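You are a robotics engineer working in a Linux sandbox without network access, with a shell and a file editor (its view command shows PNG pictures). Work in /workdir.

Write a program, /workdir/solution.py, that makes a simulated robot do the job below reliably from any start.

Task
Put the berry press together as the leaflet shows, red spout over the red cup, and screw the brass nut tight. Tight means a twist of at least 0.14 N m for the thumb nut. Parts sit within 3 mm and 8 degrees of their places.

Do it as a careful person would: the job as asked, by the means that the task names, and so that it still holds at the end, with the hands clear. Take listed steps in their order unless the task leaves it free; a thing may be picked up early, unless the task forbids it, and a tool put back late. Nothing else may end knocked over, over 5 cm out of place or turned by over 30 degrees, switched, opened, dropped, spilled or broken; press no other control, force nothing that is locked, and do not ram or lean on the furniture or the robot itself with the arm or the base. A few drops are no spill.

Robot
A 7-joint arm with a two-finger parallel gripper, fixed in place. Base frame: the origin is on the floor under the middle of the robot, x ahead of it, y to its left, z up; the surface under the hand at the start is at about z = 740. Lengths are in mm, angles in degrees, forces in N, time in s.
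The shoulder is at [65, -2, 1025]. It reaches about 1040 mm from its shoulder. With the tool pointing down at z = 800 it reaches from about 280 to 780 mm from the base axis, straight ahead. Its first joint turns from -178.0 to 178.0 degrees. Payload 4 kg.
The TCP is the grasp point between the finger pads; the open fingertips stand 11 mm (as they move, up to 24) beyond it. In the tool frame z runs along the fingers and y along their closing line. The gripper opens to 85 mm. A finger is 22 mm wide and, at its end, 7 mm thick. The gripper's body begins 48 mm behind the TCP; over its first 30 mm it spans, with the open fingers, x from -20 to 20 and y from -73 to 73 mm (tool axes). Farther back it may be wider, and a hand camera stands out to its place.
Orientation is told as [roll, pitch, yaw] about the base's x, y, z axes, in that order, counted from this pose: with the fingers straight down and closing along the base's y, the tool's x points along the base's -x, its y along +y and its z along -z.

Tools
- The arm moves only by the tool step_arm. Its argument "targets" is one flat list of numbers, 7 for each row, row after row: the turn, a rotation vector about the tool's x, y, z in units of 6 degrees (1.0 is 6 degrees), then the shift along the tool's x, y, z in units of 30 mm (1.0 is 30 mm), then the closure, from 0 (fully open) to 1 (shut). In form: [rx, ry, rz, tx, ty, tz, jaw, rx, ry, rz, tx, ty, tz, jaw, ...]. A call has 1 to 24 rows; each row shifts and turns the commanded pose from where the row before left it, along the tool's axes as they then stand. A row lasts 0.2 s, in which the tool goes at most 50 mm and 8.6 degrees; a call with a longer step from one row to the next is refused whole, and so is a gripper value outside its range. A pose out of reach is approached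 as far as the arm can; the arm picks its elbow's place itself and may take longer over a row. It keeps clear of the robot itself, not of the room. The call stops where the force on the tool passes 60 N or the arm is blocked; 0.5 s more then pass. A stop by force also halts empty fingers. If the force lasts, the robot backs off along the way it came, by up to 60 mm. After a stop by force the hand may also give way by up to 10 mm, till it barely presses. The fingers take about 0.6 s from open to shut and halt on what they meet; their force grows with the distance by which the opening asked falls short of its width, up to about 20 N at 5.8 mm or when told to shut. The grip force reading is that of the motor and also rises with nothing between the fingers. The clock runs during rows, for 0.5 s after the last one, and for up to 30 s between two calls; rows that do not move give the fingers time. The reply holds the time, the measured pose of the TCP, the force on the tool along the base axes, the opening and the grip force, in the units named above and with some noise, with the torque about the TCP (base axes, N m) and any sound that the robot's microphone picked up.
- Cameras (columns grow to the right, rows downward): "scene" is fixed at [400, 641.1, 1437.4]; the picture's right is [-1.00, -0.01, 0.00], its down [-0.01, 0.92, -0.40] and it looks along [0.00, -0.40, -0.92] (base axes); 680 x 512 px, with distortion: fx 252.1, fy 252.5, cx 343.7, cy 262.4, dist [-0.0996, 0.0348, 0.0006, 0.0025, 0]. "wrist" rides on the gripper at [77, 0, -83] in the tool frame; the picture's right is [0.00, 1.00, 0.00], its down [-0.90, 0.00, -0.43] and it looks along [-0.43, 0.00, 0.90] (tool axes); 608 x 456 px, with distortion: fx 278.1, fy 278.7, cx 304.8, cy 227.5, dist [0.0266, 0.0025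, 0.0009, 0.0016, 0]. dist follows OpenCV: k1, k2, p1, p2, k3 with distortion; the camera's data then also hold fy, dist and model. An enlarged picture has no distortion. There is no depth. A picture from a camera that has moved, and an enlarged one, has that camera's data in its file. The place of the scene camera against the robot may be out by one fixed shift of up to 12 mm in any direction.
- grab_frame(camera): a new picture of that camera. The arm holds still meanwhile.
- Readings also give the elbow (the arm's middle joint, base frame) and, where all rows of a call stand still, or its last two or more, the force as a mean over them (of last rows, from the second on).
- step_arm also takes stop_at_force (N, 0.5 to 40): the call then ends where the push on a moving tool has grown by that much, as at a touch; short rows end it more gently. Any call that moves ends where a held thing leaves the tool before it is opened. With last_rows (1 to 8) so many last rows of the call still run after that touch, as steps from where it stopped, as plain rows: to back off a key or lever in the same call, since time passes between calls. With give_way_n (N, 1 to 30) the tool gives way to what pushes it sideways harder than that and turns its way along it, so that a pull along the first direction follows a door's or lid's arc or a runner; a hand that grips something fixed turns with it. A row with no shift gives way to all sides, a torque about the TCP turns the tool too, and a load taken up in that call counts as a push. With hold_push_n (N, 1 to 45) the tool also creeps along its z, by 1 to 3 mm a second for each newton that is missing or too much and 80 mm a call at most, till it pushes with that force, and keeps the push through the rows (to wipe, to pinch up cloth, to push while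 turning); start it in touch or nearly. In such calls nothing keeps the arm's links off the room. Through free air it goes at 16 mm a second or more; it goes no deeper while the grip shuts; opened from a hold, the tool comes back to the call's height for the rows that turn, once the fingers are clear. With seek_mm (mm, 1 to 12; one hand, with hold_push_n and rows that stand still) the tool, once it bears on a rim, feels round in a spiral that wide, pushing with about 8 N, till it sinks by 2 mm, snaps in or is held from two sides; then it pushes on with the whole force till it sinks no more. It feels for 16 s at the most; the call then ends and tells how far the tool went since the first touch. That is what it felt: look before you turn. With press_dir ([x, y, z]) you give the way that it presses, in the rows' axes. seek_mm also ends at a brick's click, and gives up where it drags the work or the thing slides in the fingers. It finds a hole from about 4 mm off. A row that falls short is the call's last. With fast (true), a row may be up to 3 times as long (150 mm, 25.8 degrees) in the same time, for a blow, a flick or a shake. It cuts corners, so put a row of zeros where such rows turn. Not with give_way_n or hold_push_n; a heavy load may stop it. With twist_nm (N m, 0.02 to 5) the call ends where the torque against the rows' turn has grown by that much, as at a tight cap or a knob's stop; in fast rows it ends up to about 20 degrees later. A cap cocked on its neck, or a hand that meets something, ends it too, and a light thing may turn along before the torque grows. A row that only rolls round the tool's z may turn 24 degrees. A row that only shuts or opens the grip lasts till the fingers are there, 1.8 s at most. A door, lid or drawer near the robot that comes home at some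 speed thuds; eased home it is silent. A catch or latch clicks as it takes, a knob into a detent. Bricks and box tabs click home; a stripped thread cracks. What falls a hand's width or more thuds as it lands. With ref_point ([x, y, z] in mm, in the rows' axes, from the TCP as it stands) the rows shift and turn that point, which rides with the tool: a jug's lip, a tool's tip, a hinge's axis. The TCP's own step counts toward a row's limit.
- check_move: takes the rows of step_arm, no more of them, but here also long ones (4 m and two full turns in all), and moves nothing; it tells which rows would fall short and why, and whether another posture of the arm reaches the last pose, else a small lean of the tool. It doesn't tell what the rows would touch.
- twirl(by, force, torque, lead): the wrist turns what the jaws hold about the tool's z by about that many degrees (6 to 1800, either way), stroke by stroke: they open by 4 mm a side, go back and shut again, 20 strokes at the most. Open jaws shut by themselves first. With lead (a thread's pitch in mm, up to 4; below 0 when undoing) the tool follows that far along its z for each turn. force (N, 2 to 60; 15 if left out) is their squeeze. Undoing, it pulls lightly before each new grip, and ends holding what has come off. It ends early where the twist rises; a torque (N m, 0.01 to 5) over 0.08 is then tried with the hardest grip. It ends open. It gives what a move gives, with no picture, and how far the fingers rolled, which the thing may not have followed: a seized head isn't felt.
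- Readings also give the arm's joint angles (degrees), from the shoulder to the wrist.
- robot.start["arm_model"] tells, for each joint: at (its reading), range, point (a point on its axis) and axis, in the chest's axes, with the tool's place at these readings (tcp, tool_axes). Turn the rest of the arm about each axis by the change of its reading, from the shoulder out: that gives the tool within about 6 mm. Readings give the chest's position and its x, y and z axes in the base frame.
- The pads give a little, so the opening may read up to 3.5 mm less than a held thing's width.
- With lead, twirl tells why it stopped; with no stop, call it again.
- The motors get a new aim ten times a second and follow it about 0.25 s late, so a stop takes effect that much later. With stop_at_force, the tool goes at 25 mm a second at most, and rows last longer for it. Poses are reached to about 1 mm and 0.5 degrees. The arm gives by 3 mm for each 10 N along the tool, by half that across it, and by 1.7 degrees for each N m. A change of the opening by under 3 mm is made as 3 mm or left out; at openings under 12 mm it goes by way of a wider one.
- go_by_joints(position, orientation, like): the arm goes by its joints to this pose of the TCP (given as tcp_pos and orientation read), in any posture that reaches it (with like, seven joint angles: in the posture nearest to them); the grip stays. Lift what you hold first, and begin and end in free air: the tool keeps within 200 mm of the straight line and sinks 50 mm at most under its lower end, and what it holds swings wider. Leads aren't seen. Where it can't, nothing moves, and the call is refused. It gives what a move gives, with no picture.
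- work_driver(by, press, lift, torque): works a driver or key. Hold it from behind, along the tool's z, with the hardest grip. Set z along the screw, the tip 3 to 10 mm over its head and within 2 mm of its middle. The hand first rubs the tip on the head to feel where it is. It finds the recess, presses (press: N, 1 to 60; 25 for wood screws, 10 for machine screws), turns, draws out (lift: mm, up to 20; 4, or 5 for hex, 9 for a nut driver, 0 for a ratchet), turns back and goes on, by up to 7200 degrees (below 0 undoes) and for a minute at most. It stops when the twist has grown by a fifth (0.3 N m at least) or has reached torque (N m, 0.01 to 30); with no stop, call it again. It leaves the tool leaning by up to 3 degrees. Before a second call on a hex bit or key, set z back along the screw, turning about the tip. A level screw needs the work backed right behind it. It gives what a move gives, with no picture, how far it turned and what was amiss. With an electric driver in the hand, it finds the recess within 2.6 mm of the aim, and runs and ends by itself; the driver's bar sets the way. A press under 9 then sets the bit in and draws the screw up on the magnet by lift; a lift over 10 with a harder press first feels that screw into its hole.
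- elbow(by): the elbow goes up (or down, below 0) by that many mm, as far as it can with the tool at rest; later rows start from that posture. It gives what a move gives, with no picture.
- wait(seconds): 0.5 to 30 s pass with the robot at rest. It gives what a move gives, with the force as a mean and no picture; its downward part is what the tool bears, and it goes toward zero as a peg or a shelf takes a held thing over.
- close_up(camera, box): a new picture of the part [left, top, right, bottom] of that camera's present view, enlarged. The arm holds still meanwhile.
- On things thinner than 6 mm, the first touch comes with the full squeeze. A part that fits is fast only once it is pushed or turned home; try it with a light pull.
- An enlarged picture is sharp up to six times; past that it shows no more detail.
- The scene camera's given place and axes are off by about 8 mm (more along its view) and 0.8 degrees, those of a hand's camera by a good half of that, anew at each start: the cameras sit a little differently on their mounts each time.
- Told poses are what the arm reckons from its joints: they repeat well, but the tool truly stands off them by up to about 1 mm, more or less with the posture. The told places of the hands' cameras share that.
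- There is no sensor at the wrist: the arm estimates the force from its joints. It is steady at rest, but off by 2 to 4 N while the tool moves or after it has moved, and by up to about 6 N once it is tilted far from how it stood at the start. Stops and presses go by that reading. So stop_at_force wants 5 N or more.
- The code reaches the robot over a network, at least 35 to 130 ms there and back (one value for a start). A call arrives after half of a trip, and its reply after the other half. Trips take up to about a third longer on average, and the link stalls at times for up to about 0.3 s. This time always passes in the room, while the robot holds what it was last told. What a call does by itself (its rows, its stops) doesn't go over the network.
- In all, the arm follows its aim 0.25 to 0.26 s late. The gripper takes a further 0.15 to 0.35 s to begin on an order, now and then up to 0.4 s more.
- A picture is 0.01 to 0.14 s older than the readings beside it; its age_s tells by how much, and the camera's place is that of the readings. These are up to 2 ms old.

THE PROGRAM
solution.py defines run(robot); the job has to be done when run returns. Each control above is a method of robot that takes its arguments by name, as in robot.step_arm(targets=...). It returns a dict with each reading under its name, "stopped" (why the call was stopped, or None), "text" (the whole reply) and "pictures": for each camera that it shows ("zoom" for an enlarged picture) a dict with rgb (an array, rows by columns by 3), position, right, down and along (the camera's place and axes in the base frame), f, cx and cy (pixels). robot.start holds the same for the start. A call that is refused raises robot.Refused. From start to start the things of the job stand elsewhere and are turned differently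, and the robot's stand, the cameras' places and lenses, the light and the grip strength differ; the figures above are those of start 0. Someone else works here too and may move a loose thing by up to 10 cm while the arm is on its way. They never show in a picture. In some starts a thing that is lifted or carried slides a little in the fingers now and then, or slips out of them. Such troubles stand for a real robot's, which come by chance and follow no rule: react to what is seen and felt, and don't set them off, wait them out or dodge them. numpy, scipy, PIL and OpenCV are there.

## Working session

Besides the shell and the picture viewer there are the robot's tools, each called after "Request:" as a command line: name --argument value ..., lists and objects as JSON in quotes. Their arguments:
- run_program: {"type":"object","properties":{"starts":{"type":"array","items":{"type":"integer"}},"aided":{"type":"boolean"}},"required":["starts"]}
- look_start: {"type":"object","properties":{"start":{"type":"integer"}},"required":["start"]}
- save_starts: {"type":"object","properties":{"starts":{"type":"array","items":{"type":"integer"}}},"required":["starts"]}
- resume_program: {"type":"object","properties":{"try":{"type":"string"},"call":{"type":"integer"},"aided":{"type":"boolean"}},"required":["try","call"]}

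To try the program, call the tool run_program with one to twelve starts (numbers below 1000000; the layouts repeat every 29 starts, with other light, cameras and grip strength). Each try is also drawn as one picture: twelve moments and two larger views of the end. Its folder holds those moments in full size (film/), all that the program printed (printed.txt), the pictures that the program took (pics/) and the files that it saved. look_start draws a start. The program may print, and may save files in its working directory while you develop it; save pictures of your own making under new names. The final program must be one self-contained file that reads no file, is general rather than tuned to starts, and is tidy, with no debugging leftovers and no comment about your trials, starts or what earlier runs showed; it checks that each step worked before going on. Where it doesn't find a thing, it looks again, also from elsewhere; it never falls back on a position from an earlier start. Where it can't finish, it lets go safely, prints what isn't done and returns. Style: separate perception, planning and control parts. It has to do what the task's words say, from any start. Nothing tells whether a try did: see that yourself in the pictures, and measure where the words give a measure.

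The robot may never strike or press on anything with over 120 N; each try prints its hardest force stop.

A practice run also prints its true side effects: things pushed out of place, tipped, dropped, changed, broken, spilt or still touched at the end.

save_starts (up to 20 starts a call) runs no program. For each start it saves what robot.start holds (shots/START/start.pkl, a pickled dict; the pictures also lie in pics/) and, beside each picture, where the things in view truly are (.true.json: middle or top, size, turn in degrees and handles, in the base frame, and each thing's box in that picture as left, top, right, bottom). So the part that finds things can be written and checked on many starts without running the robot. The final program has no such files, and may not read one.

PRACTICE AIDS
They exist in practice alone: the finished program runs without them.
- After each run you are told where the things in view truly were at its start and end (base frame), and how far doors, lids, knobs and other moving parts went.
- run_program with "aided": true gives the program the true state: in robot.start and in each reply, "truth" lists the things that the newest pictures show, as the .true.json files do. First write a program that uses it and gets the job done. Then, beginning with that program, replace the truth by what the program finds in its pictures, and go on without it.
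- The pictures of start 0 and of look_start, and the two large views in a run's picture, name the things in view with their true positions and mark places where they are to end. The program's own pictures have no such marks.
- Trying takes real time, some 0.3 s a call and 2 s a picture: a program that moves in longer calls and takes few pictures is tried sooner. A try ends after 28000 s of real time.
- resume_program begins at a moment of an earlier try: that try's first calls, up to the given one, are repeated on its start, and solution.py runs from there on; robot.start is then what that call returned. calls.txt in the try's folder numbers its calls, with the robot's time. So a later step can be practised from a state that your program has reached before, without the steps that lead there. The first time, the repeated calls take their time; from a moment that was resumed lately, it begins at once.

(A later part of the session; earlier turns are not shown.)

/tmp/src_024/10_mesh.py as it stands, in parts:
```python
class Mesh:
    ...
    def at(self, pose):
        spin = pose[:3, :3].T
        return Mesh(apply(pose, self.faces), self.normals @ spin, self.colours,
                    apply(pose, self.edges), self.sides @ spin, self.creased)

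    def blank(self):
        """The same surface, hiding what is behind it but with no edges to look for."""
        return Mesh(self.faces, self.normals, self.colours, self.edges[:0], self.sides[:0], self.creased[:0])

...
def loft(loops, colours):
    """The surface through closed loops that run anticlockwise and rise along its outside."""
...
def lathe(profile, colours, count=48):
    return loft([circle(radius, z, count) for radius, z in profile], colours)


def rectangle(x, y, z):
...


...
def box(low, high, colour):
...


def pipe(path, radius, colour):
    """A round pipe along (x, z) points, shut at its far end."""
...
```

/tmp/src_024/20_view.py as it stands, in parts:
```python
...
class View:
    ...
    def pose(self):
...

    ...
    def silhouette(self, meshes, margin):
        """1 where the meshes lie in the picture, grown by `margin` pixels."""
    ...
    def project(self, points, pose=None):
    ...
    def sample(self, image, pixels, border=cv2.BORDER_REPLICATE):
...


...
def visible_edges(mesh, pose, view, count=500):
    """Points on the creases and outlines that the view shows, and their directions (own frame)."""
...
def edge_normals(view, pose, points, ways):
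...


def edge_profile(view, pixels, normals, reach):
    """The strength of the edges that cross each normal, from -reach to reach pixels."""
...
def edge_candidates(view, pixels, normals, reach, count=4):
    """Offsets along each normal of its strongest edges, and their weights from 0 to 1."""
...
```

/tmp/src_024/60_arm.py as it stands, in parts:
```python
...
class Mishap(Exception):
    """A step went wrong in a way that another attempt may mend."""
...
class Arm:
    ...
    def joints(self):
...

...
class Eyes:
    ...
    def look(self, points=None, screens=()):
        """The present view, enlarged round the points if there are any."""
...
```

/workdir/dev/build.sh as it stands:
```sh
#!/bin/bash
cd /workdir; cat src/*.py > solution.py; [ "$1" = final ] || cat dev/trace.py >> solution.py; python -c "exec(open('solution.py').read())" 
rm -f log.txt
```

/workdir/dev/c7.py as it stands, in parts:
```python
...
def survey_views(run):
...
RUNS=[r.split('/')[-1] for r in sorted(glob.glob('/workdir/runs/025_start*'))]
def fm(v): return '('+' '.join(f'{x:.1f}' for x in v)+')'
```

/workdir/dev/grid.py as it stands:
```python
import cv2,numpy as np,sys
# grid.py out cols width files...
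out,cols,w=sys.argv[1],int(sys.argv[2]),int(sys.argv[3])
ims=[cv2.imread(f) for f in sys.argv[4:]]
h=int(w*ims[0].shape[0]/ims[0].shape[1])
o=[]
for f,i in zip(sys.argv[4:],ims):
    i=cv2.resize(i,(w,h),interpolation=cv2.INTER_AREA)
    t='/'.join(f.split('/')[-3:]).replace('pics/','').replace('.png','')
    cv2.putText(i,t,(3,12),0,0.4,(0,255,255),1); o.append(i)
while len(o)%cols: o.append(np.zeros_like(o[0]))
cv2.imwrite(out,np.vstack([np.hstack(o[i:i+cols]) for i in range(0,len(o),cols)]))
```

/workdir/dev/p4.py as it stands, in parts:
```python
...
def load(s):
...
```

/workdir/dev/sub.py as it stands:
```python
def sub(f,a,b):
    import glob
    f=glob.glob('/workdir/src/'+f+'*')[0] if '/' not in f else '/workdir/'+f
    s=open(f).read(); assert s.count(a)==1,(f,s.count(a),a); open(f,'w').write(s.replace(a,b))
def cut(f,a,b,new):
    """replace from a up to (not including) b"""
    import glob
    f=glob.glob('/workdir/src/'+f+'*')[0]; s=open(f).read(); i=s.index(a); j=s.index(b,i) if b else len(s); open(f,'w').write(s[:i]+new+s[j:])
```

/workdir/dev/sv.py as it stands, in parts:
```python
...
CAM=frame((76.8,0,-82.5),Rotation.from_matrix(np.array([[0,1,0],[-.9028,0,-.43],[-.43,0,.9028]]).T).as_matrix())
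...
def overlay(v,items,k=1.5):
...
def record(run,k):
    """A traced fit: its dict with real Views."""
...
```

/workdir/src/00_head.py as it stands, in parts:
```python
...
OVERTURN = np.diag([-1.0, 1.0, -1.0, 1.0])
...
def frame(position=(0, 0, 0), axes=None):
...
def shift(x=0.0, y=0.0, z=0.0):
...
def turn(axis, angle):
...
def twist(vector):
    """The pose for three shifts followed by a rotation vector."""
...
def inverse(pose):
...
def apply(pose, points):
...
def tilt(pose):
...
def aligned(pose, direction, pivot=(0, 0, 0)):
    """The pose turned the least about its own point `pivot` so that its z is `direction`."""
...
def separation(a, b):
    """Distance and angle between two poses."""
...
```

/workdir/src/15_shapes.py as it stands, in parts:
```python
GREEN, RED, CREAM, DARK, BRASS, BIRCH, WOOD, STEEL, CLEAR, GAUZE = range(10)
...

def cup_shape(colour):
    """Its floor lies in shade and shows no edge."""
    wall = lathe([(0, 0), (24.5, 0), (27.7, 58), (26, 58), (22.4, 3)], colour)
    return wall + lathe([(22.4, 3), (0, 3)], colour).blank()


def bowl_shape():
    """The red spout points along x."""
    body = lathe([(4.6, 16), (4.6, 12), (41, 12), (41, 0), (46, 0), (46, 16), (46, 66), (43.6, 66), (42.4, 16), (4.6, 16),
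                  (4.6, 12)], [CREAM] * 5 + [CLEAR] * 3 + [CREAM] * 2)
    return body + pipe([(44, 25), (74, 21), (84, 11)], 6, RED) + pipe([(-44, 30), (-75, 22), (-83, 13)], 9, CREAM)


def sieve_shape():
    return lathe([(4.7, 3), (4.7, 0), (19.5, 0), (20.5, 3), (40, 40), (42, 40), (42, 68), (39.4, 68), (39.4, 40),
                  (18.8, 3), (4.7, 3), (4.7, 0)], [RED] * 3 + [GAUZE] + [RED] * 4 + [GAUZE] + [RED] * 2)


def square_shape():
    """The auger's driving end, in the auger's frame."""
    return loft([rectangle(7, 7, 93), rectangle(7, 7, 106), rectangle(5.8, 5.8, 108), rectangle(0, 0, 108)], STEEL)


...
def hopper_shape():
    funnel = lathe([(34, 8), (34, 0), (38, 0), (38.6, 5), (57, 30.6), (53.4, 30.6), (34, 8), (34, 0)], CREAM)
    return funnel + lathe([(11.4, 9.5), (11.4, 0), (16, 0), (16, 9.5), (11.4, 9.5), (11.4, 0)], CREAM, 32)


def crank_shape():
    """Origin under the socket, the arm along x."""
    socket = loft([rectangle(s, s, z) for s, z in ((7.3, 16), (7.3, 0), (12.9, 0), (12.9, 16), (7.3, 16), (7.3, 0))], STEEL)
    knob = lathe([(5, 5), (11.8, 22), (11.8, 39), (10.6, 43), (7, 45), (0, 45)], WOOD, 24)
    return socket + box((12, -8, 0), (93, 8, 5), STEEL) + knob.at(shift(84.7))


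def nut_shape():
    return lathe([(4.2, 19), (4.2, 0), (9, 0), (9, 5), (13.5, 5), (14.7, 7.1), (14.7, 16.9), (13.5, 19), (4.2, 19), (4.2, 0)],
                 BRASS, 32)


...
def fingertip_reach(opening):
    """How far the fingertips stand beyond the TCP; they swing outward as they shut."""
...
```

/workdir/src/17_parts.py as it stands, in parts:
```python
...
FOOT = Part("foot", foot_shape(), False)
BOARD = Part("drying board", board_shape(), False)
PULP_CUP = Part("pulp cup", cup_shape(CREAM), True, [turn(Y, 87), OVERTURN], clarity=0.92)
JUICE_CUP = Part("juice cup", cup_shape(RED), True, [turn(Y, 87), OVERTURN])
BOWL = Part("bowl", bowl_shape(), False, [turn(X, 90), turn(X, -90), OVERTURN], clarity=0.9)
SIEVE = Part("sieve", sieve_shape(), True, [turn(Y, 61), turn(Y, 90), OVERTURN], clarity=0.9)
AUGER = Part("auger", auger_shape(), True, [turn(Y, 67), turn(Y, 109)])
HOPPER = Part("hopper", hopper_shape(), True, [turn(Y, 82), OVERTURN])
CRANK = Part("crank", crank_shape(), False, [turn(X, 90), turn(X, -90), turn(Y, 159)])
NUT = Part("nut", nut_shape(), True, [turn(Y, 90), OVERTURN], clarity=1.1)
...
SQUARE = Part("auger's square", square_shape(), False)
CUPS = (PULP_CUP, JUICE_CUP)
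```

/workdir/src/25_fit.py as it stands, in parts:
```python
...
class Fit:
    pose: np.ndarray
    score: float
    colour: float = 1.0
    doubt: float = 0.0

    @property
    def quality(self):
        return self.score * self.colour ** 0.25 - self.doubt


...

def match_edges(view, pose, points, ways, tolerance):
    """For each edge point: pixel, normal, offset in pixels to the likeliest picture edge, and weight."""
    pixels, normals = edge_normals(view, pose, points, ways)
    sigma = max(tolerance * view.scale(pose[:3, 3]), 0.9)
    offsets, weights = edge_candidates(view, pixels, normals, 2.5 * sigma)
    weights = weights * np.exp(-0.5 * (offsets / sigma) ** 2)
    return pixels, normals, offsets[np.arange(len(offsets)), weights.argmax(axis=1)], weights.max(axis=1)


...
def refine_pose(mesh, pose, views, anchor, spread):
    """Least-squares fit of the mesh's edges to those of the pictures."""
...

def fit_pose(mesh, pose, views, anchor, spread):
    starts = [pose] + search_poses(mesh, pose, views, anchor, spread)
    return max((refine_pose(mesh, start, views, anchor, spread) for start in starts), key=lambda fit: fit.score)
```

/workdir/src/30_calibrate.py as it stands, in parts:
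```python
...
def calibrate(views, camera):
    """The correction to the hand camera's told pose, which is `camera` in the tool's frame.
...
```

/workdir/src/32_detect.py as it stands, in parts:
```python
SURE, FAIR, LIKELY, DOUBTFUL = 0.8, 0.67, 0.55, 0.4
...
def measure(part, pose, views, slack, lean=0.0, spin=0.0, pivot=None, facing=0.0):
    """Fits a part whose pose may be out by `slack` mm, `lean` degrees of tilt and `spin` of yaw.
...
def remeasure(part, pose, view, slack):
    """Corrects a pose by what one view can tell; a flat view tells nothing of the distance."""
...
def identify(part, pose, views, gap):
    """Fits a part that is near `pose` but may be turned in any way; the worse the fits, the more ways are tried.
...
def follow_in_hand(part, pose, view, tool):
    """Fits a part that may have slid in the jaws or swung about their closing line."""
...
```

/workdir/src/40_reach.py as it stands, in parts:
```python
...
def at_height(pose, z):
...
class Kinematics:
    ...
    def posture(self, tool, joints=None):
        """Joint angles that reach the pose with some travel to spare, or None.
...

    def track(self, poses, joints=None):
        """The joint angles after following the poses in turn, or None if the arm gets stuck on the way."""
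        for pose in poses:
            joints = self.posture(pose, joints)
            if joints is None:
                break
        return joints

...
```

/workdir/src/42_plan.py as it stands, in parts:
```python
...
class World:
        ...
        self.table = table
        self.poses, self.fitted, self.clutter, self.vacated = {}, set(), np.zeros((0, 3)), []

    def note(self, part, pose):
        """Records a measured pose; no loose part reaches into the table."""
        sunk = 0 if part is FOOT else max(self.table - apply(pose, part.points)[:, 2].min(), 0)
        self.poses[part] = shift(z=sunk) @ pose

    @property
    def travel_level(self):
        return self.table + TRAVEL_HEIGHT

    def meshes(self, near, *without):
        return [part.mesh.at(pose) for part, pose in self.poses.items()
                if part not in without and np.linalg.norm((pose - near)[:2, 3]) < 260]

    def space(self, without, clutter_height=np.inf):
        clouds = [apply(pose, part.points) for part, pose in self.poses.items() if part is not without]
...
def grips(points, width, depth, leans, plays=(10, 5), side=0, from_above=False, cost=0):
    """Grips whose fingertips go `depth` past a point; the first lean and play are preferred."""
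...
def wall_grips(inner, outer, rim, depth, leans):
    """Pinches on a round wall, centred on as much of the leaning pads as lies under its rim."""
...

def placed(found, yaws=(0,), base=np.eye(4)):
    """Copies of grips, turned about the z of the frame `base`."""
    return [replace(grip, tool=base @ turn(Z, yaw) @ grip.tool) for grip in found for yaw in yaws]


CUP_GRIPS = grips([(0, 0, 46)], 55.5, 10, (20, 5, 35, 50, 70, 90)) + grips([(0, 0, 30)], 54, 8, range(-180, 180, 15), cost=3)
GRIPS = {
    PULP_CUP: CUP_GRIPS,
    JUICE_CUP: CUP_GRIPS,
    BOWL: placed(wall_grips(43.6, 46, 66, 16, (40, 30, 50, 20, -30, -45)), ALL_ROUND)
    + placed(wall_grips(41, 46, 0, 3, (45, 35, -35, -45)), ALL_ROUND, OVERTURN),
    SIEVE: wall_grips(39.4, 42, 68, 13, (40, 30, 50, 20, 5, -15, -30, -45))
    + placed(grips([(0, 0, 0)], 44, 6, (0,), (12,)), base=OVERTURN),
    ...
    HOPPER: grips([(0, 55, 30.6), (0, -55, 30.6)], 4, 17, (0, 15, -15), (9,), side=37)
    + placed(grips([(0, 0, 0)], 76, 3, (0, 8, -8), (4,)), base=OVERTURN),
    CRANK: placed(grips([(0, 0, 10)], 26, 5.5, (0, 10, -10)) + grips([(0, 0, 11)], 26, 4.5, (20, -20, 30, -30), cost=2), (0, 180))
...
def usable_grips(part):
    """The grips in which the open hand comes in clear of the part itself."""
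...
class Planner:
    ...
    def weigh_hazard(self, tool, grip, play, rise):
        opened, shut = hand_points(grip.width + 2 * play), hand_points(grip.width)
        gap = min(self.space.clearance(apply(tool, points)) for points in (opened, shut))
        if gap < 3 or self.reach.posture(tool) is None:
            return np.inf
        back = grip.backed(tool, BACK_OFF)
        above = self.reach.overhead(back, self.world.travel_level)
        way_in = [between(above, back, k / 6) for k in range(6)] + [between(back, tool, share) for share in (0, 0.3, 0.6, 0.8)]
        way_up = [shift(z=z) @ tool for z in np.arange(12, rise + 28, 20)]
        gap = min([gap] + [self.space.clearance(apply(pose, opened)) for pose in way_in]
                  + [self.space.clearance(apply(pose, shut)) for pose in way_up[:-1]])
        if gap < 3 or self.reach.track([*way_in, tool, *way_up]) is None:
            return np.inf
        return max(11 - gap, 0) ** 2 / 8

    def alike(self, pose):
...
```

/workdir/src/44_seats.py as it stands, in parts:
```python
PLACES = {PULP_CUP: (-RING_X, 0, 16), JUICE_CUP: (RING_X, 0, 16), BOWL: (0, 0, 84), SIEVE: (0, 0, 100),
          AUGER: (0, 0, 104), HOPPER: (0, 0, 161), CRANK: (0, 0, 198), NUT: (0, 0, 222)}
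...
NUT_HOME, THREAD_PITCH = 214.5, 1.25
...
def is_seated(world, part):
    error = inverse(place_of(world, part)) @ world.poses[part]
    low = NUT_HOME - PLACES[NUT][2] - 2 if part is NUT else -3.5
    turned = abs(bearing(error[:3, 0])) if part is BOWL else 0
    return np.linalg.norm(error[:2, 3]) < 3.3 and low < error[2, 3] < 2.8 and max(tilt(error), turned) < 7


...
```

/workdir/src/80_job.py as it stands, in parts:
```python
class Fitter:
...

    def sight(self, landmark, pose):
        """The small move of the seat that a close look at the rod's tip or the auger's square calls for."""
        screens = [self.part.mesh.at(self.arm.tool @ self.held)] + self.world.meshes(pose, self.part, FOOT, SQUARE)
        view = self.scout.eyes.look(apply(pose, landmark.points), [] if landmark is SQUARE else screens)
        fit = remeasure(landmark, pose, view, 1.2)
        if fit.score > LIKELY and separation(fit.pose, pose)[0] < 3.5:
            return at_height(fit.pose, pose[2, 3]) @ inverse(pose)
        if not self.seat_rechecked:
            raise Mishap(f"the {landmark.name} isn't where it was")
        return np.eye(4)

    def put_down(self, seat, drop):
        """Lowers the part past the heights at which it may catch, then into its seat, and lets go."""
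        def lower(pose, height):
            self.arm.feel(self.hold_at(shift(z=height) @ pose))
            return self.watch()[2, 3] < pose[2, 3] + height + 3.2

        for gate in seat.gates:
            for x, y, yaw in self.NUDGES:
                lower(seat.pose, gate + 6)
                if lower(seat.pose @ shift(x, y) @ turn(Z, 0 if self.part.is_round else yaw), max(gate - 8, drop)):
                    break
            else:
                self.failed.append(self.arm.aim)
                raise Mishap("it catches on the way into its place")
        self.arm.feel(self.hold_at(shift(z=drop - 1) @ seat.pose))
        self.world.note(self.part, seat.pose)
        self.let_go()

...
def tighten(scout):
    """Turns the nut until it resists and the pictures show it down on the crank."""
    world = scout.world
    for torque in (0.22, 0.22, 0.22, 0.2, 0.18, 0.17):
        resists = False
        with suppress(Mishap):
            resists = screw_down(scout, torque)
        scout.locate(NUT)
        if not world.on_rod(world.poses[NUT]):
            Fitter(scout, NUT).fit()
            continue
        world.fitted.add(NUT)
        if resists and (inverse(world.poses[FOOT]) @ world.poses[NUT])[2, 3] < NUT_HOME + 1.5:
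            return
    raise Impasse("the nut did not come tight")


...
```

View /workdir/view/a.png

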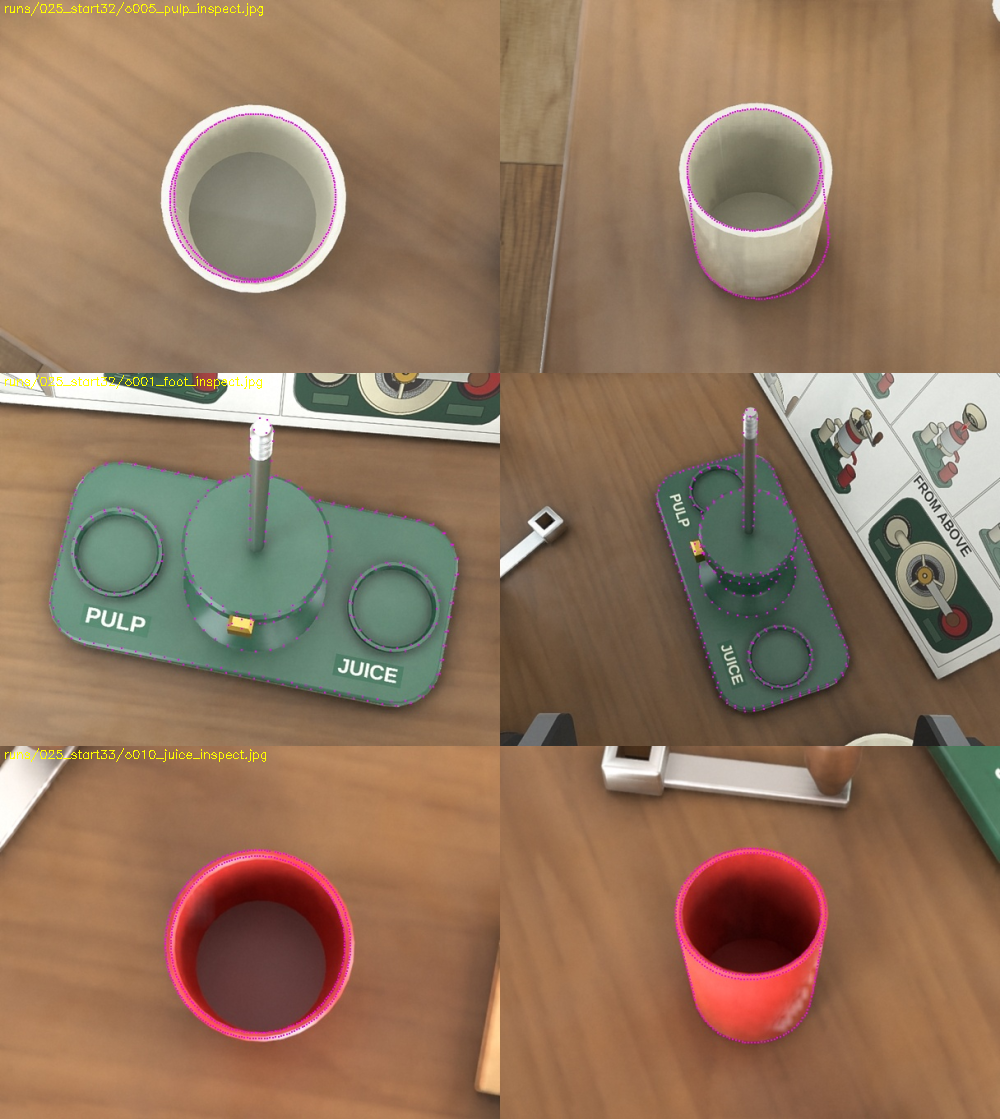

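```bash
cd /workdir; cat > dev/c11.py <<'E'
exec(open('/workdir/dev/c7.py').read())
name=sys.argv[1]; recs=[]
for run in RUNS:
    n=0
    for l in open(f'/workdir/runs/{run}/log.txt'):
        m=re.match(r'\[\d+\] o(\d+) (inspect|approach) (\w+).*ttilt 0 ',l)
        if m and m[3]==name and n<2:
            d=record(run,int(m[1]))
            if d['truth']['centre'][2]<775 and np.linalg.norm(apply(d['fit'],(0,0,29))-d['truth']['centre'])<5:
                n+=1; d['fit']=frame(np.array(d['truth']['centre'])-(0,0,29)); recs.append(d)
def shape(d): return lathe([(0,0),(d[0],0),(d[1],58),(d[2],58),(d[3],d[4]),(0,d[4])],RED)
d=np.array([24.5,27.7,25.4,22.4,3.]); sp=np.array([1,1,1,.3,.3,0.])
for e in recs: e['fit']=fit_pose(shape(d),e['fit'],e['views'],frame(e['fit'][:3,3]),sp*1.5).pose
def total(d,upd=False):
    s=[]
    for e in recs:
        f=refine_pose(shape(d),e['fit'],e['views'],frame(e['fit'][:3,3]),sp); s.append(f.score)
        if upd: e['fit']=f.pose
    return np.mean(s)
best=total(d,True); print(name,len(recs),best)
for step in (0.6,0.3,0.15):
    for i in (2,3,1,0):
        for sg in (1,-1):
            while True:
                e=d.copy(); e[i]+=sg*step; t=total(e)
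                if t<=best: break
                d,best=e,total(e,True)
    print(name,d,round(best,3),flush=True)
print(np.mean([apply(e['fit'],(0,0,29))-e['truth']['centre'] for e in recs],0), recs[0]['truth'].get('size'))
E
export OMP_NUM_THREADS=1; time (python dev/c11.py pulp & python dev/c11.py juice; wait)
```

```text
juice 20 0.9286035178661585
juice [24.5 27.7 25.4 21.8  3. ] 0.929
pulp 18 0.8424253904895199
pulp [24.5 28.3 25.4 21.8  3. ] 0.865
pulp [24.2 28.3 25.4 22.4  3. ] 0.887
juice [23.9 28.  25.4 22.1  3. ] 0.941
pulp [24.35 28.15 25.4  22.25  3.  ] 0.892
[-0.05255702 -0.36653885 -1.00335018] [56.0, 56.0, 58.0]
juice [24.05 28.   25.4  22.25  3.  ] 0.943
[ 0.24503927 -0.40734934 -0.08217757] [56.0, 56.0, 58.0]
real	0m32.358s
user	1m1.863s
sys	0m1.158s
```

```bash
cd /workdir; python - <<'E'
exec(open('/workdir/dev/sub.py').read())
cut('15','def cup_shape(','def bowl_shape','''def cup_shape(colour):
    return lathe([(0, 0), (24.2, 0), (28, 58), (25.4, 58), (22.3, 3), (0, 3)], colour)


''')
sub('17','clarity=0.92','clarity=0.95')
sub('42','grips([(0, 0, 46)], 55.5, 10,','grips([(0, 0, 46)], 55.5, 10,')
E
cat > dev/c11.py <<'E'
exec(open('/workdir/dev/c7.py').read())
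import ast,inspect
SRC=open('/workdir/src/15_shapes.py').read()
DEF={'sieve':(lambda d: lathe([(d[0], d[1]), (d[0], 0), (d[2], 0), (d[3], d[1]), (d[4], d[5]), (d[6], d[5]), (d[6], 68), (d[7], 68), (d[7], d[5]),(d[8], d[1]), (d[0], d[1]), (d[0], 0)], [RED] * 3 + [GAUZE] + [RED] * 4 + [GAUZE] + [RED] * 2),[4.7,3,19.5,20.5,40,40,42,39.4,18.8]),
'hopper':(lambda d: lathe([(d[0], d[1]), (d[0], 0), (d[2], 0), (d[3], d[4]), (d[5], d[6]), (d[7], d[6]), (d[0], d[1]), (d[0], 0)], CREAM)+lathe([(d[8], d[9]), (d[8], 0), (d[10], 0), (d[10], d[9]), (d[8], d[9]), (d[8], 0)], CREAM, 32),[34,8,38,38.6,5,57,30.6,53.4,11.4,9.5,16]),
'bowl':(lambda d: lathe([(d[0], d[1]), (d[0], 12), (41, 12), (41, 0), (d[2], 0), (d[2], d[3]), (d[4], 66), (d[5], 66), (d[6], d[1]), (d[0], d[1]),(d[0], 12)], [CREAM] * 5 + [CLEAR] * 3 + [CREAM] * 2)+ pipe([(44, d[7]), (d[8], d[9]), (d[10], d[11])], d[12], RED) + pipe([(-44, d[13]), (-d[14], d[15]), (-d[16], d[17])], d[18], CREAM),[4.6,16,46,16,46,43.6,42.4,25,74,21,84,11,6,30,75,22,83,13,9]),
'crank':(lambda d: loft([rectangle(s, s, z) for s, z in ((d[0], d[1]), (d[0], 0), (d[2], 0), (d[2], d[1]), (d[0], d[1]), (d[0], 0))], STEEL)+ box((12, -d[3], 0), (d[4], d[3], d[5]), STEEL) +lathe([(d[6], 5), (d[7], d[8]), (d[7], d[9]), (d[10], 43), (7, 45), (0, 45)], WOOD, 24).at(shift(d[11])),[7.3,16,12.9,8,93,5,5,11.8,22,39,10.6,84.7]),
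'auger':(lambda d: lathe([(0, 0), (d[0], 0), (d[1], d[2]), (d[3], d[4]), (d[3], d[5]), (0, d[5])], DARK, 40)+lathe([(11, 4), (15, 6), (28, 36), (25, 39)], DARK, 24).blank()+ square_shape().blank() + lathe([(d[6]+.1, 108.1), (d[6], 108.1), (d[6], 108)], STEEL, 24),[10.5,26,43,11,56,94,4.4]),
'nut':(lambda d: lathe([(d[0], 19), (d[0], 0), (d[1], 0), (d[1], d[2]), (d[3], d[2]), (d[4], d[5]), (d[4], d[6]), (d[3], 19), (d[0], 19), (d[0], 0)],BRASS, 32),[4.2,9,5,13.5,14.7,7.1,16.9])}
for name in sys.argv[1:]:
    shape,d0=DEF[name]; d0=np.array(d0,float); d=d0.copy(); recs=[]
    for run in RUNS:
        seen=set(); m0=None
        for l in open(f'/workdir/runs/{run}/log.txt'):
            m=re.match(r'\[\d+\] o(\d+) (inspect|approach) (\w+).*ttilt 0 ',l)
            if m and m[3]==name and m[2] not in seen:
                e=record(run,int(m[1]))
                if e['truth']['centre'][2]<810 and tilt(e['fit'])<4 and np.linalg.norm(apply(e['fit'],e['part'].middle)-e['truth']['centre'])<5:
                    seen.add(m[2]); e['fit']=aligned(e['fit'],Z,e['part'].middle); recs.append(e)
    sp=np.array([1,1,1,.3,.3,0. if e['part'].is_round else 1])
    def total(d,upd=False):
        s=[]; mesh=shape(d)
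        for e in recs:
            f=refine_pose(mesh,e['fit'],e['views'],frame(e['fit'][:3,3]),sp); s.append(f.score)
            if upd: e['fit']=f.pose
        return np.mean(s)
    total(d,True); first=best=total(d,True)
    for step in (0.7,0.3):
        for i in range(len(d)):
            for sg in (1,-1):
                moved=False
                while abs(d[i]+sg*step-d0[i])<2.2:
                    e=d.copy(); e[i]+=sg*step; t=total(e)
                    if t<=best+0.002: break
                    d,best,moved=e,total(e,True),True
                if moved: break
    print(name,len(recs),f'{first:.3f}>{best:.3f}',{i:(float(d0[i]),round(float(d[i]),1)) for i in range(len(d)) if abs(d[i]-d0[i])>.01},fm(np.mean([apply(e['fit'],e['part'].middle)-e['truth']['centre'] for e in recs],0)),recs[0]['truth'].get('size'),flush=True)
E
export OMP_NUM_THREADS=1; time (python dev/c11.py sieve hopper auger & python dev/c11.py bowl crank nut; wait)
```

```text
sieve 20 0.810>0.910 {0: (4.7, 4.8), 2: (19.5, 20.2), 3: (20.5, 21.2), 5: (40.0, 37.9), 6: (42.0, 42.3), 7: (39.4, 39.7)} (0.6 -0.9 0.3) [83.0, 83.0, 68.0]
bowl 20 0.789>0.830 {2: (46.0, 46.7), 6: (42.4, 42.7), 10: (84.0, 83.3)} (-0.1 -0.7 1.6) [179.0, 92.0, 66.0]
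hopper 19 0.830>0.896 {0: (34.0, 34.7), 2: (38.0, 38.3), 5: (57.0, 57.3)} (0.2 -0.2 0.2) [112.0, 112.0, 31.0]
auger 14 0.843>0.857 {1: (26.0, 26.3), 4: (56.0, 55.3)} (0.5 -0.2 -1.0) [61.0, 58.0, 108.0]
crank 18 0.869>0.911 {1: (16.0, 13.9), 2: (12.9, 12.6), 5: (5.0, 3.6), 10: (10.6, 11.3)} (0.0 -0.1 0.9) [110.0, 26.0, 45.0]
nut 6 0.886>0.907 {0: (4.2, 4.5), 1: (9.0, 9.3), 5: (7.1, 6.8)} (0.4 -0.9 -0.1) [29.0, 29.0, 19.0]
real	1m23.988s
user	2m34.587s
sys	0m0.323s
```

```bash
cd /workdir; python - <<'E'
s=open('dev/c11.py').read()
s=s.replace("(d[4], 66), (d[5], 66)","(d[4], d[19]), (d[5], d[19])").replace("83,13,9])","83,13,9,66])").replace("[4.6,16,46,16,46,43.6,42.4,","[4.6,16,46.5,16,46,43.6,42.6,")
s=s.replace("[7.3,16,12.9,8,93,5,5,11.8,22,39,10.6,84.7]","[7.3,14.6,12.6,8,93,4.3,5,11.8,22,39,11.2,84.7]")
s=s.replace("recs.append(e)","recs.append(e); e['fit'][2,3]=e['truth']['foot_top_z'][0]+0.2").replace("np.array([1,1,1,.3,.3,0.","np.array([1,1,0,0,0,0.").replace("<2.2","<3.2").replace("for step in (0.7,0.3)","for step in (1.0,0.6,0.3)")
s=s.replace("    for run in RUNS:\n","    for run in [r for r in RUNS if r[-2:] not in ('14','37')]:\n")
open('dev/c11.py','w').write(s)
E
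export OMP_NUM_THREADS=1; time (python dev/c11.py bowl auger & python dev/c11.py crank; wait)
```

```text
crank 16 0.869>0.921 {1: (14.6, 14.9), 3: (8.0, 7.7), 5: (4.3, 3.3), 9: (39.0, 39.6), 10: (11.2, 10.2)} (0.0 -0.1 0.7) [110.0, 26.0, 45.0]
bowl 16 0.722>0.816 {3: (16.0, 15.0), 4: (46.0, 46.3), 5: (43.6, 43.9), 6: (42.6, 42.9), 7: (25.0, 27.0), 14: (75.0, 76.0), 15: (22.0, 23.0), 18: (9.0, 9.3), 19: (66.0, 66.4)} (-0.3 -0.6 0.2) [179.0, 92.0, 66.0]
auger 12 0.814>0.814 {} (0.2 -0.1 0.2) [61.0, 58.0, 108.0]
real	1m16.487s
user	1m55.706s
sys	0m0.177s
```

```bash
cd /workdir; python - <<'E'
exec(open('/workdir/dev/sub.py').read())
cut('15','def bowl_shape','def square_shape','''def bowl_shape():
    """The red spout points along x."""
    body = lathe([(4.6, 16), (4.6, 12), (41, 12), (41, 0), (46.5, 0), (46.5, 15), (46.3, 66.4), (43.9, 66.4), (42.9, 16),
                  (4.6, 16), (4.6, 12)], [CREAM] * 5 + [CLEAR] * 3 + [CREAM] * 2)
    return body + pipe([(44, 27), (74, 21), (84, 11)], 6, RED) + pipe([(-44, 30), (-76, 23), (-83, 13)], 9.3, CREAM)


def sieve_shape():
    return lathe([(4.8, 3), (4.8, 0), (20.2, 0), (21.2, 3), (40, 38), (42.2, 38), (42.2, 68), (39.7, 68), (39.7, 38),
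                  (18.8, 3), (4.8, 3), (4.8, 0)], [RED] * 3 + [GAUZE] + [RED] * 4 + [GAUZE] + [RED] * 2)


''')
sub('15','[(34, 8), (34, 0), (38, 0), (38.6, 5), (57, 30.6), (53.4, 30.6), (34, 8), (34, 0)]','[(34.7, 8), (34.7, 0), (38.3, 0), (38.6, 5), (57.3, 30.6), (53.4, 30.6), (34.7, 8), (34.7, 0)]')
sub('15','((7.3, 16), (7.3, 0), (12.9, 0), (12.9, 16), (7.3, 16), (7.3, 0))','((7.3, 15), (7.3, 0), (12.6, 0), (12.6, 15), (7.3, 15), (7.3, 0))')
sub('15','box((12, -8, 0), (93, 8, 5), STEEL)','box((12, -7.8, 0), (93, 7.8, 4), STEEL)')
sub('15','[(4.2, 19), (4.2, 0), (9, 0), (9, 5), (13.5, 5), (14.7, 7.1), (14.7, 16.9), (13.5, 19), (4.2, 19), (4.2, 0)]','[(4.5, 19), (4.5, 0), (9.2, 0), (9.2, 5), (13.5, 5), (14.7, 7), (14.7, 17), (13.5, 19), (4.5, 19), (4.5, 0)]')
sub('17','[turn(Y, 61), turn(Y, 90), OVERTURN], clarity=0.9','[turn(Y, 61), turn(Y, 90), OVERTURN], clarity=0.95')
sub('17','[turn(Y, 82), OVERTURN]','[turn(Y, 58), turn(Y, 88), OVERTURN]')
sub('42','wall_grips(43.6, 46, 66, 16','wall_grips(43.8, 46.2, 66, 16')
sub('42','wall_grips(39.4, 42, 68, 13','wall_grips(39.6, 42.1, 68, 13')
sub('42','''    + placed(grips([(0, 0, 0)], 76, 3, (0, 8, -8), (4,)), base=OVERTURN),''','''    + placed(corner_grips(76.5, 5, (40, 50, 25, 0, -25), 4), base=OVERTURN),''')
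sub('42','''def placed(''','''def corner_grips(width, depth, leans, play):
    """Grips across a low collar, in which only the lowest corners of the leaning pads go `depth` past its top."""
    return [replace(grip, tool=grip.tool @ shift(11 * np.sign(lean))) for lean in leans
            for grip in grips([(0, 0, -depth)], width, 0, (lean,), (play,), cost=abs(lean - leans[0]) / 10)]


def placed(''')
# table snapping
cut('42','    def note(','    @property\n    def travel','''    def note(self, part, pose):
        """Records a measured pose. What seems nearly on the table is on it, and no loose part reaches into it."""
        height = apply(pose, part.points)[:, 2].min() - self.table
        rests = abs(height) < 4 or (height < 0 and part is not FOOT)
        self.poses[part] = shift(z=-height * rests) @ pose

''')
sub('44','''    low = NUT_HOME - PLACES[NUT][2] - 2 if part is NUT else -3.5
''','''    low = NUT_HOME - PLACES[NUT][2] - 4 if part is NUT else -6
''')
sub('44','low < error[2, 3] < 2.8','low < error[2, 3] < 3.5')
sub('80','< NUT_HOME + 1.5','< NUT_HOME + 3')
# wrist singularity
sub('42','''        if gap < 3 or self.reach.posture(tool) is None:
            return np.inf
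''','''        posture = self.reach.posture(tool) if gap >= 3 else None
        if posture is None:
            return np.inf
''')
sub('42','''        return max(11 - gap, 0) ** 2 / 8
''','''        return max(11 - gap, 0) ** 2 / 8 + self.reach.stiffness(posture)
''')
sub('40','''    def track(''','''    @staticmethod
    def stiffness(joints):
        """A cost for a wrist that is so nearly straight that small moves of the tool whirl its joints."""
        return max(38 - abs(joints[5]), 0) / 3

    def track(''')
cut('80','    def sight(','    def put_down','''    def sight(self, landmark, pose):
        """The small move of the seat that a close look at the rod's tip or the auger's square calls for.

        Where glare hides that, the foot as a whole still shows whether the press has stayed in its place."""
        screens = [self.part.mesh.at(self.arm.tool @ self.held)] + self.world.meshes(pose, self.part, FOOT, SQUARE)
        for part, expected in ((landmark, pose), (FOOT, self.world.poses[FOOT])):
            view = self.scout.eyes.look(apply(expected, part.points), [] if part is SQUARE else screens)
            fit = remeasure(part, expected, view, 1.2)
            if fit.score > LIKELY and separation(fit.pose, expected)[0] < 3.5:
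                return np.eye(4) if part is FOOT else at_height(fit.pose, pose[2, 3]) @ inverse(pose)
        if not self.seat_rechecked:
            raise Mishap(f"the {landmark.name} isn't where it was")
        return np.eye(4)

''')
E
dev/build.sh; cat > /tmp/t.py <<'E'
exec(open('/workdir/dev/sv.py').read())
for g in GRIPS[HOPPER][-5:]:
    tip=fingertip_reach(g.width); print(apply(g.tool,[(11,0,tip),(-11,0,tip)]).round(1).tolist(), g in usable_grips(HOPPER))
print({p.name:(len(usable_grips(p)),len(GRIPS[p])) for p in GRIPS})
for run,ks in (('025_start32',(2,5,21,23,30,31,33)),):
  for k in ks:
    d=record(run,k); p=d['part']; w=d['world']
    f=identify(p,d['pose'],d['views'],w.space(p,18).gap) if 'inspect' in d['tag'] else follow_in_hand(p,d['pose'],d['views'][0],d['views'][0].tool)
    print(k,d['tag'],round(f.quality,2),round(tilt(f.pose)),d['truth']['tilt'],(apply(f.pose,p.middle)-d['truth']['centre']).round(1))
E
export OMP_NUM_THREADS=1; python /tmp/t.py &  python dev/p1.py 0 2 4 9; wait; python dev/grid.py view/a.png 3 400 runs/025_start32/o0{13,30,31}*.jpg
```

```text
[[-16.9, -0.0, -9.1], [0.0, -0.0, 5.0]] True
[[-14.1, -0.0, -11.9], [0.0, 0.0, 5.0]] True
[[-19.9, -0.0, -4.3], [0.0, 0.0, 5.0]] True
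[[-11.0, -0.0, 5.0], [11.0, 0.0, 5.0]] True
[[-0.0, 0.0, 5.0], [19.9, 0.0, -4.3]] True
{'pulp cup': (60, 60), 'juice cup': (60, 60), 'bowl': (385, 480), 'sieve': (15, 17), 'auger': (27, 28), 'hopper': (11, 11), 'crank': (115, 116), 'nut': (38, 38)}
2 inspect 0.71 0 0 [-0.8 -0.1 -2.5]
5 inspect 0.7 0 0 [-1.3 -0.1 -1.7]
21 watch 0.84 8 8 [ 0.2 -0.4 -0.9]
23 watch 0.42 8 7 [-0.2 -0.8  4.3]
30 watch 0.69 86 87 [ 0.1 -0.  -0.2]
31 watch 0.87 25 26 [ 0.3 -0.7 -0.9]
33 watch 0.88 25 25 [ 0.  -0.6 -1.4]
0 13 pulp  c0 69/20>-41/20 | juice c0 -86/20>35/20 | bowl c4 -31/40>-94/40 | sieve c9 55/40>45/40 d8 | auger c2 58/25>12/25 | hoppe c0 -41/37>-13/37 | crank c3 -74/10>12/10 | nut c0 -50/8>-3/8 6
2 9 pulp  c1 -1/35>-51/35 n | juice c1 97/20>57/20 | bowl c5 61/40>-103/40 | sieve c9 53/40>51/40 d8 | auger c2 -74/25>34/25 | hoppe c0 -13/37>-6/37 | crank c5 70/0>63/0 | nut c0 -7/8>3/8 0
4 9 pulp  c1 -52/20>-49/20 | juice c0 66/20>26/20 | bowl c2 -15/40>36/40 | sieve c9 49/40>36/40 d8 | auger c2 65/25>3/25 | hoppe c0 44/37>29/37 | crank c4 131/20>34/20 S1 | nut c0 60/30>3/30 18
9 8 pulp  c1 75/20>63/20 | juice c1 -86/20>-60/20 | bowl c3 -55/40>57/40 | sieve c9 56/40>42/40 d8 | auger c2 -70/25>-37/25 | hoppe c0 -35/37>-31/37 | crank c5 -42/0>-6/0 S1 | nut c0 46/0>-6/0 0
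```

View /workdir/view/a.png

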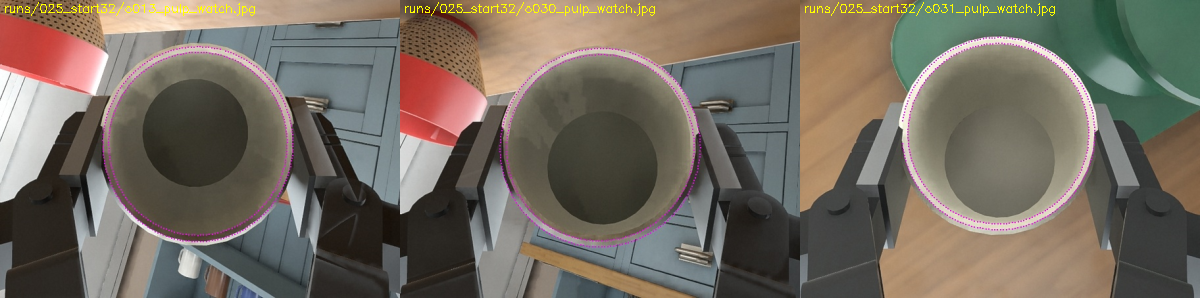

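```bash
cd /workdir; sed -i 's/return max(38 - abs(joints\[5\]), 0) \/ 3/return max(26 - abs(joints[5]), 0) \/ 2/' src/40*; cat > /tmp/t.py <<'E'
exec(open('/workdir/dev/sv.py').read())
d=record('025_start32',5); p=d['part']; w=d['world']
f=identify(p,d['pose'],d['views'],w.space(p,18).gap); print(f.score,f.colour,f.doubt,d['truth'])
g=measure(p,d['fit'],d['views'],2,3); print(g.score,g.colour,tilt(g.pose))
for v in d['views']: print(measure(p,f.pose,[v],2,2).score)
cv2.imwrite('/workdir/view/a.png',np.hstack([overlay(v,[(p.mesh,f.pose)],1.5)[130:600,230:700] for v in d['views']]))
E
export OMP_NUM_THREADS=1; python /tmp/t.py &  python dev/p1.py 0 2 4 9; wait
```

```text
0.752778634265962 0.7564181089401245 0.0 {'name': 'pulp cup', 'centre': [175.0, 509.0, 769.0], 'size': [56.0, 56.0, 58.0], 'yaw': 92.0, 'tilt': 0, 'foot_top_z': [740.0, 798.0]}
0.8460515128991377 0.7099445462226868 173.7894490550823
1.0515264171943268
1.0424453888823286
0 10 pulp  c0 -52/20>-41/20 | juice c0 65/20>35/20 | bowl c2 29/40>-30/40 | sieve c9 40/40>30/40 d8 | auger c2 43/25>-3/25 | hoppe c0 -41/37>-13/37 | crank c3 -74/10>12/10 | nut c0 -4/8>-3/8 6
2 7 pulp  c1 -1/35>-51/35 n | juice c0 67/20>42/20 | bowl c5 61/40>-103/40 | sieve c9 9/40>37/40 d8 | auger c2 48/25>3/25 | hoppe c0 -13/37>-6/37 | crank c5 70/0>3/0 S1 | nut c0 -7/8>3/8 0
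4 6 pulp  c1 -37/20>-49/20 | juice c0 51/20>26/20 | bowl c3 -30/40>22/40 | sieve c8 34/40>-24/40 d8 | auger c2 50/25>3/25 | hoppe c0 44/37>29/37 | crank c5 -50/20>-42/20 S1 | nut c0 59/18>3/18 18
9 6 pulp  c1 60/20>48/20 | juice c1 -71/20>-60/20 | bowl c3 -55/40>57/40 | sieve c9 42/40>28/40 d8 | auger c2 -55/25>9/25 | hoppe c0 -35/37>-31/37 | crank c4 -42/0>24/0 S1 | nut c0 61/8>-6/8 0
```

View /workdir/view/a.png

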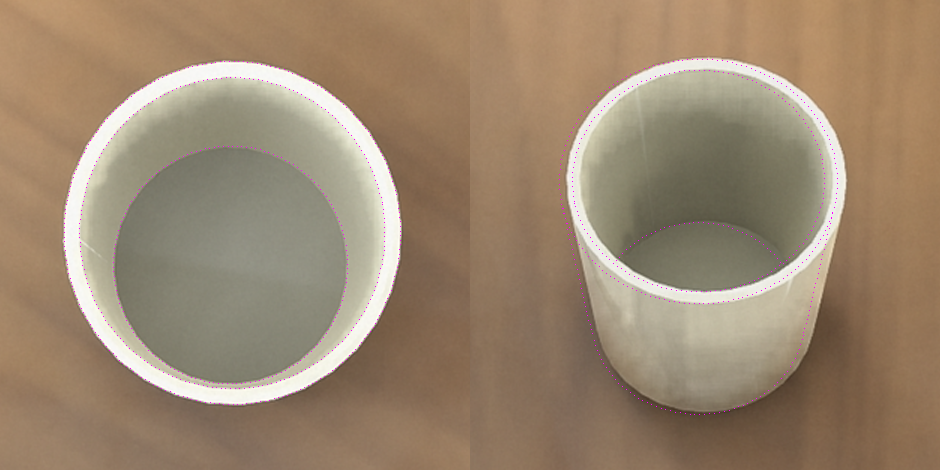

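```bash
cd /workdir; cp src/25_fit.py /tmp/25_old.py; python - <<'E'
exec(open('/workdir/dev/sub.py').read())
cut('25','def match_edges(','def fit_pose(','''class Track:
    """The edges of a mesh that one view shows. As the arm tells its pose only to about a mm, the view
    may see all of them `aside` by a few pixels."""

    def __init__(self, mesh, view):
        self.mesh, self.view, self.aside = mesh, view, np.zeros(2)
        self.points = self.ways = None

    def renew(self, pose):
        """Picks the edge points for this pose; tells whether there are enough."""
        self.points, self.ways = visible_edges(self.mesh, pose, self.view)
        return len(self.points) > 20

    def settle_aside(self, pose):
        """Tries all small shifts for the one that lays most edge points on picture edges."""
        pixels, normals = edge_normals(self.view, pose, self.points, self.ways)
        scale, line = self.view.scale(pose[:3, 3]), np.linspace(-1.8, 1.8, 13)
        shifts, reach = np.array(list(itertools.product(line, line))), int(2.6 * scale) + 1
        strength = edge_profile(self.view, pixels, normals, reach)
        met = np.take_along_axis(strength, np.round(normals @ shifts.T * scale).astype(int) + reach, axis=1)
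        self.aside = scale * shifts[np.argmax(np.mean(met / (met + 6), axis=0) * (1 - np.sum(shifts ** 2, axis=1) / 25))]

    def match(self, pose, tolerance):
        """For each edge point: pixel, normal, offset in pixels to the likeliest picture edge, and weight."""
        pixels, normals = edge_normals(self.view, pose, self.points, self.ways)
        sigma = max(tolerance * self.view.scale(pose[:3, 3]), 0.9)
        offsets, weights = edge_candidates(self.view, pixels + self.aside, normals, 2.5 * sigma)
        weights = weights * np.exp(-0.5 * (offsets / sigma) ** 2)
        return pixels, normals, offsets[np.arange(len(offsets)), weights.argmax(axis=1)], weights.max(axis=1)

    def found(self, pose):
        """How well the picture shows each edge point, and its worth: the outline counts most, as glare can hide the rest."""
        pixels, normals, _, weights = self.match(pose, 0.45)
        body = self.view.silhouette([self.mesh.at(pose)], 0)
        inner = self.view.sample(body, pixels + 3 * normals) * self.view.sample(body, pixels - 3 * normals)
        trust = 1 - min(np.sum((self.aside / self.view.scale(pose[:3, 3])) ** 2) / 25, 1)
        return trust * np.minimum(weights / 0.45, 1), 1 - 0.65 * inner


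def refine_pose(mesh, pose, views, anchor, spread):
    """Least-squares fit of the mesh's edges to those of the pictures."""
    nudges = [anchor @ twist(0.01 * row) @ inverse(anchor) for row in np.eye(6)]
    tracks = [Track(mesh, view) for view in views]
    for count, tolerance in enumerate((1.2, 0.9, 0.7, 0.5, 0.4, 0.3, 0.3)):
        tracks = [track for track in tracks if count % 3 or track.renew(pose)]
        if not tracks:
            return Fit(pose, 0.0)
        matrix = np.diag(np.r_[0.3 / np.maximum(spread, 1e-4) ** 2, np.ones(2 * len(tracks))])
        vector = np.zeros(len(matrix))
        for track, own in zip(tracks, np.arange(6, len(matrix)).reshape(-1, 2)):
            if count == 1 and len(tracks) > 1:
                track.settle_aside(pose)
            pixels, normals, offsets, weights = track.match(pose, tolerance)
            slopes = np.zeros((len(matrix), len(pixels)))
            slopes[:6] = [np.sum((track.view.project(apply(nudge @ pose, track.points)) - pixels) * normals, axis=1) / 0.01
                          for nudge in nudges]
            slopes[own] = normals.T
            matrix += (slopes * weights) @ slopes.T
            vector += (slopes * weights) @ offsets
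            matrix[own, own] += 0.1 * weights.sum()
            vector[own] -= 0.1 * weights.sum() * track.aside
        step = np.linalg.solve(matrix, vector)
        pose = anchor @ twist(np.clip(step[:6], -spread, spread)) @ inverse(anchor) @ pose
        for track, aside in zip(tracks, step[6:].reshape(-1, 2)):
            track.aside += aside
    found, worth = np.hstack([track.found(pose) for track in tracks])
    return Fit(pose, float(np.average(found, weights=worth)))


''')
E
cat > dev/f8.py <<'E'
"""identify benchmark on traced inspect records (new calibration); arg: shard, 'old' to use the old fit"""
exec(open('/workdir/dev/c7.py').read())
if 'old' in sys.argv: exec(open('/tmp/25_old.py').read().replace("    colour: float = 1.0\n","    colour: float = 1.0\n"))
out=[]
for run in RUNS[int(sys.argv[1])::2]:
    m=calibrate(survey_views(run),CAM); seen={}
    for l in open(f'/workdir/runs/{run}/log.txt'):
        g=re.match(r'\[\d+\] o(\d+) inspect (\w+)',l)
        if not g: continue
        d=record(run,int(g[1])); p=d['part']; t=d['truth']
        if not t or np.linalg.norm(apply(d['fit'],p.middle)-t['centre'])>8 or len(d['views'])>2: continue
        key=(p.name,t['centre'][2]>780 if p in CUPS else t['centre'][2]>830,t['tilt']//30)
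        if key in seen: continue
        seen[key]=1
        for v in d['views']: v.mount=m
        t0=time.time(); f=identify(p,d['pose'],d['views'],d['world'].space(p,18).gap)
        out.append((run,int(g[1]),key,f.quality,tilt(f.pose)-t['tilt'],apply(f.pose,p.middle)-t['centre'],time.time()-t0))
pickle.dump(out,open(f'/tmp/f8_{sys.argv[1]}_{"old" in sys.argv}.pkl','wb'))
E
cat > dev/f8r.py <<'E'
import pickle,numpy as np
R={o:sum([pickle.load(open(f'/tmp/f8_{k}_{o}.pkl','rb')) for k in (0,1)],[]) for o in (True,False)}
for key in sorted({r[2][:2] for r in R[False]}):
    s=f'{key[0][:6]:6} {"in" if key[1] else "  "}'
    for o in (True,False):
        a=[r for r in R[o] if r[2][:2]==key]; q=np.array([r[3] for r in a]); e=np.array([r[5] for r in a]); t=np.abs([r[4] for r in a])
        s+=f' | q {q.min():.2f}/{np.median(q):.2f} tilt {t.max():3.0f} xy {np.hypot(e[:,0],e[:,1]).max():.1f} z {e[:,2].min():.1f}..{e[:,2].max():.1f} {np.mean([r[6] for r in a]):.0f}s'
    print(s)
E
export OMP_NUM_THREADS=1; python /tmp/t.py; time (python dev/f8.py 0 & python dev/f8.py 1; wait; python dev/f8.py 0 old & python dev/f8.py 1 old; wait); python dev/f8r.py
```

```text
1.0055736061721814 0.7571004033088684 0.0 {'name': 'pulp cup', 'centre': [175.0, 509.0, 769.0], 'size': [56.0, 56.0, 58.0], 'yaw': 92.0, 'tilt': 0, 'foot_top_z': [740.0, 798.0]}
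0.8529912780108647 0.7104241847991943 173.82477068042306
1.051521529570358
1.0424243757478349
auger     | q 0.62/0.76 tilt   2 xy 1.8 z -3.1..0.5 4s | q 0.73/0.81 tilt   1 xy 1.8 z -2.8..1.3 1s
auger  in | q 0.67/0.72 tilt 167 xy 10.7 z -13.6..0.1 4s | q 0.70/0.75 tilt   0 xy 1.6 z -1.9..-0.1 3s
bowl      | q 0.83/0.89 tilt   0 xy 1.4 z -0.7..1.0 1s | q 0.87/0.92 tilt   0 xy 1.5 z -0.3..1.6 1s
bowl   in | q 0.84/0.93 tilt   1 xy 1.8 z -1.0..1.2 1s | q 0.93/0.95 tilt   1 xy 1.7 z -0.4..1.1 1s
crank     | q 0.81/0.87 tilt   1 xy 1.3 z -2.6..2.0 0s | q 0.86/0.88 tilt   1 xy 1.3 z -2.0..2.1 0s
crank  in | q 0.83/0.87 tilt   1 xy 0.6 z -0.9..0.9 0s | q 0.83/0.89 tilt   1 xy 0.8 z -0.2..1.2 0s
foot   in | q 0.64/0.78 tilt   0 xy 1.2 z -0.9..0.9 2s | q 0.74/0.78 tilt   0 xy 1.1 z -0.7..1.2 2s
hopper    | q 0.74/0.89 tilt   1 xy 1.9 z -0.8..1.9 1s | q 0.84/0.93 tilt   1 xy 1.8 z -0.7..1.1 1s
hopper in | q 0.87/0.91 tilt   0 xy 1.2 z -1.7..-0.5 0s | q 0.87/0.92 tilt   0 xy 1.2 z -1.4..-0.4 0s
juice     | q 0.74/0.91 tilt   2 xy 2.7 z -1.0..0.4 1s | q 0.93/0.97 tilt   0 xy 2.1 z -0.7..1.4 0s
juice  in | q 0.80/0.96 tilt   0 xy 1.1 z -1.2..0.2 1s | q 0.96/0.97 tilt   0 xy 1.0 z -1.1..0.2 0s
nut       | q 0.74/0.79 tilt   7 xy 3.1 z -5.6..0.8 3s | q 0.77/0.82 tilt   1 xy 1.3 z -3.0..0.8 3s
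nut    in | q 0.78/0.80 tilt   4 xy 1.3 z -1.1..0.5 2s | q 0.78/0.80 tilt   4 xy 1.3 z -0.7..0.8 2s
pulp c    | q 0.70/0.88 tilt   1 xy 2.3 z -3.0..2.1 1s | q 0.76/0.90 tilt   1 xy 2.0 z -2.0..1.1 1s
pulp c in | q 0.66/0.84 tilt   1 xy 4.1 z -4.5..0.4 2s | q 0.78/0.88 tilt   0 xy 1.5 z -1.6..0.2 1s
sieve     | q 0.89/0.94 tilt   1 xy 2.1 z -0.8..1.9 0s | q 0.91/0.95 tilt   1 xy 1.9 z -0.3..1.5 0s
sieve  in | q 0.78/0.87 tilt   1 xy 2.0 z -0.9..1.2 1s | q 0.84/0.89 tilt   1 xy 2.2 z -0.3..1.0 0s
real	4m54.660s
user	8m40.987s
sys	0m9.075s
```

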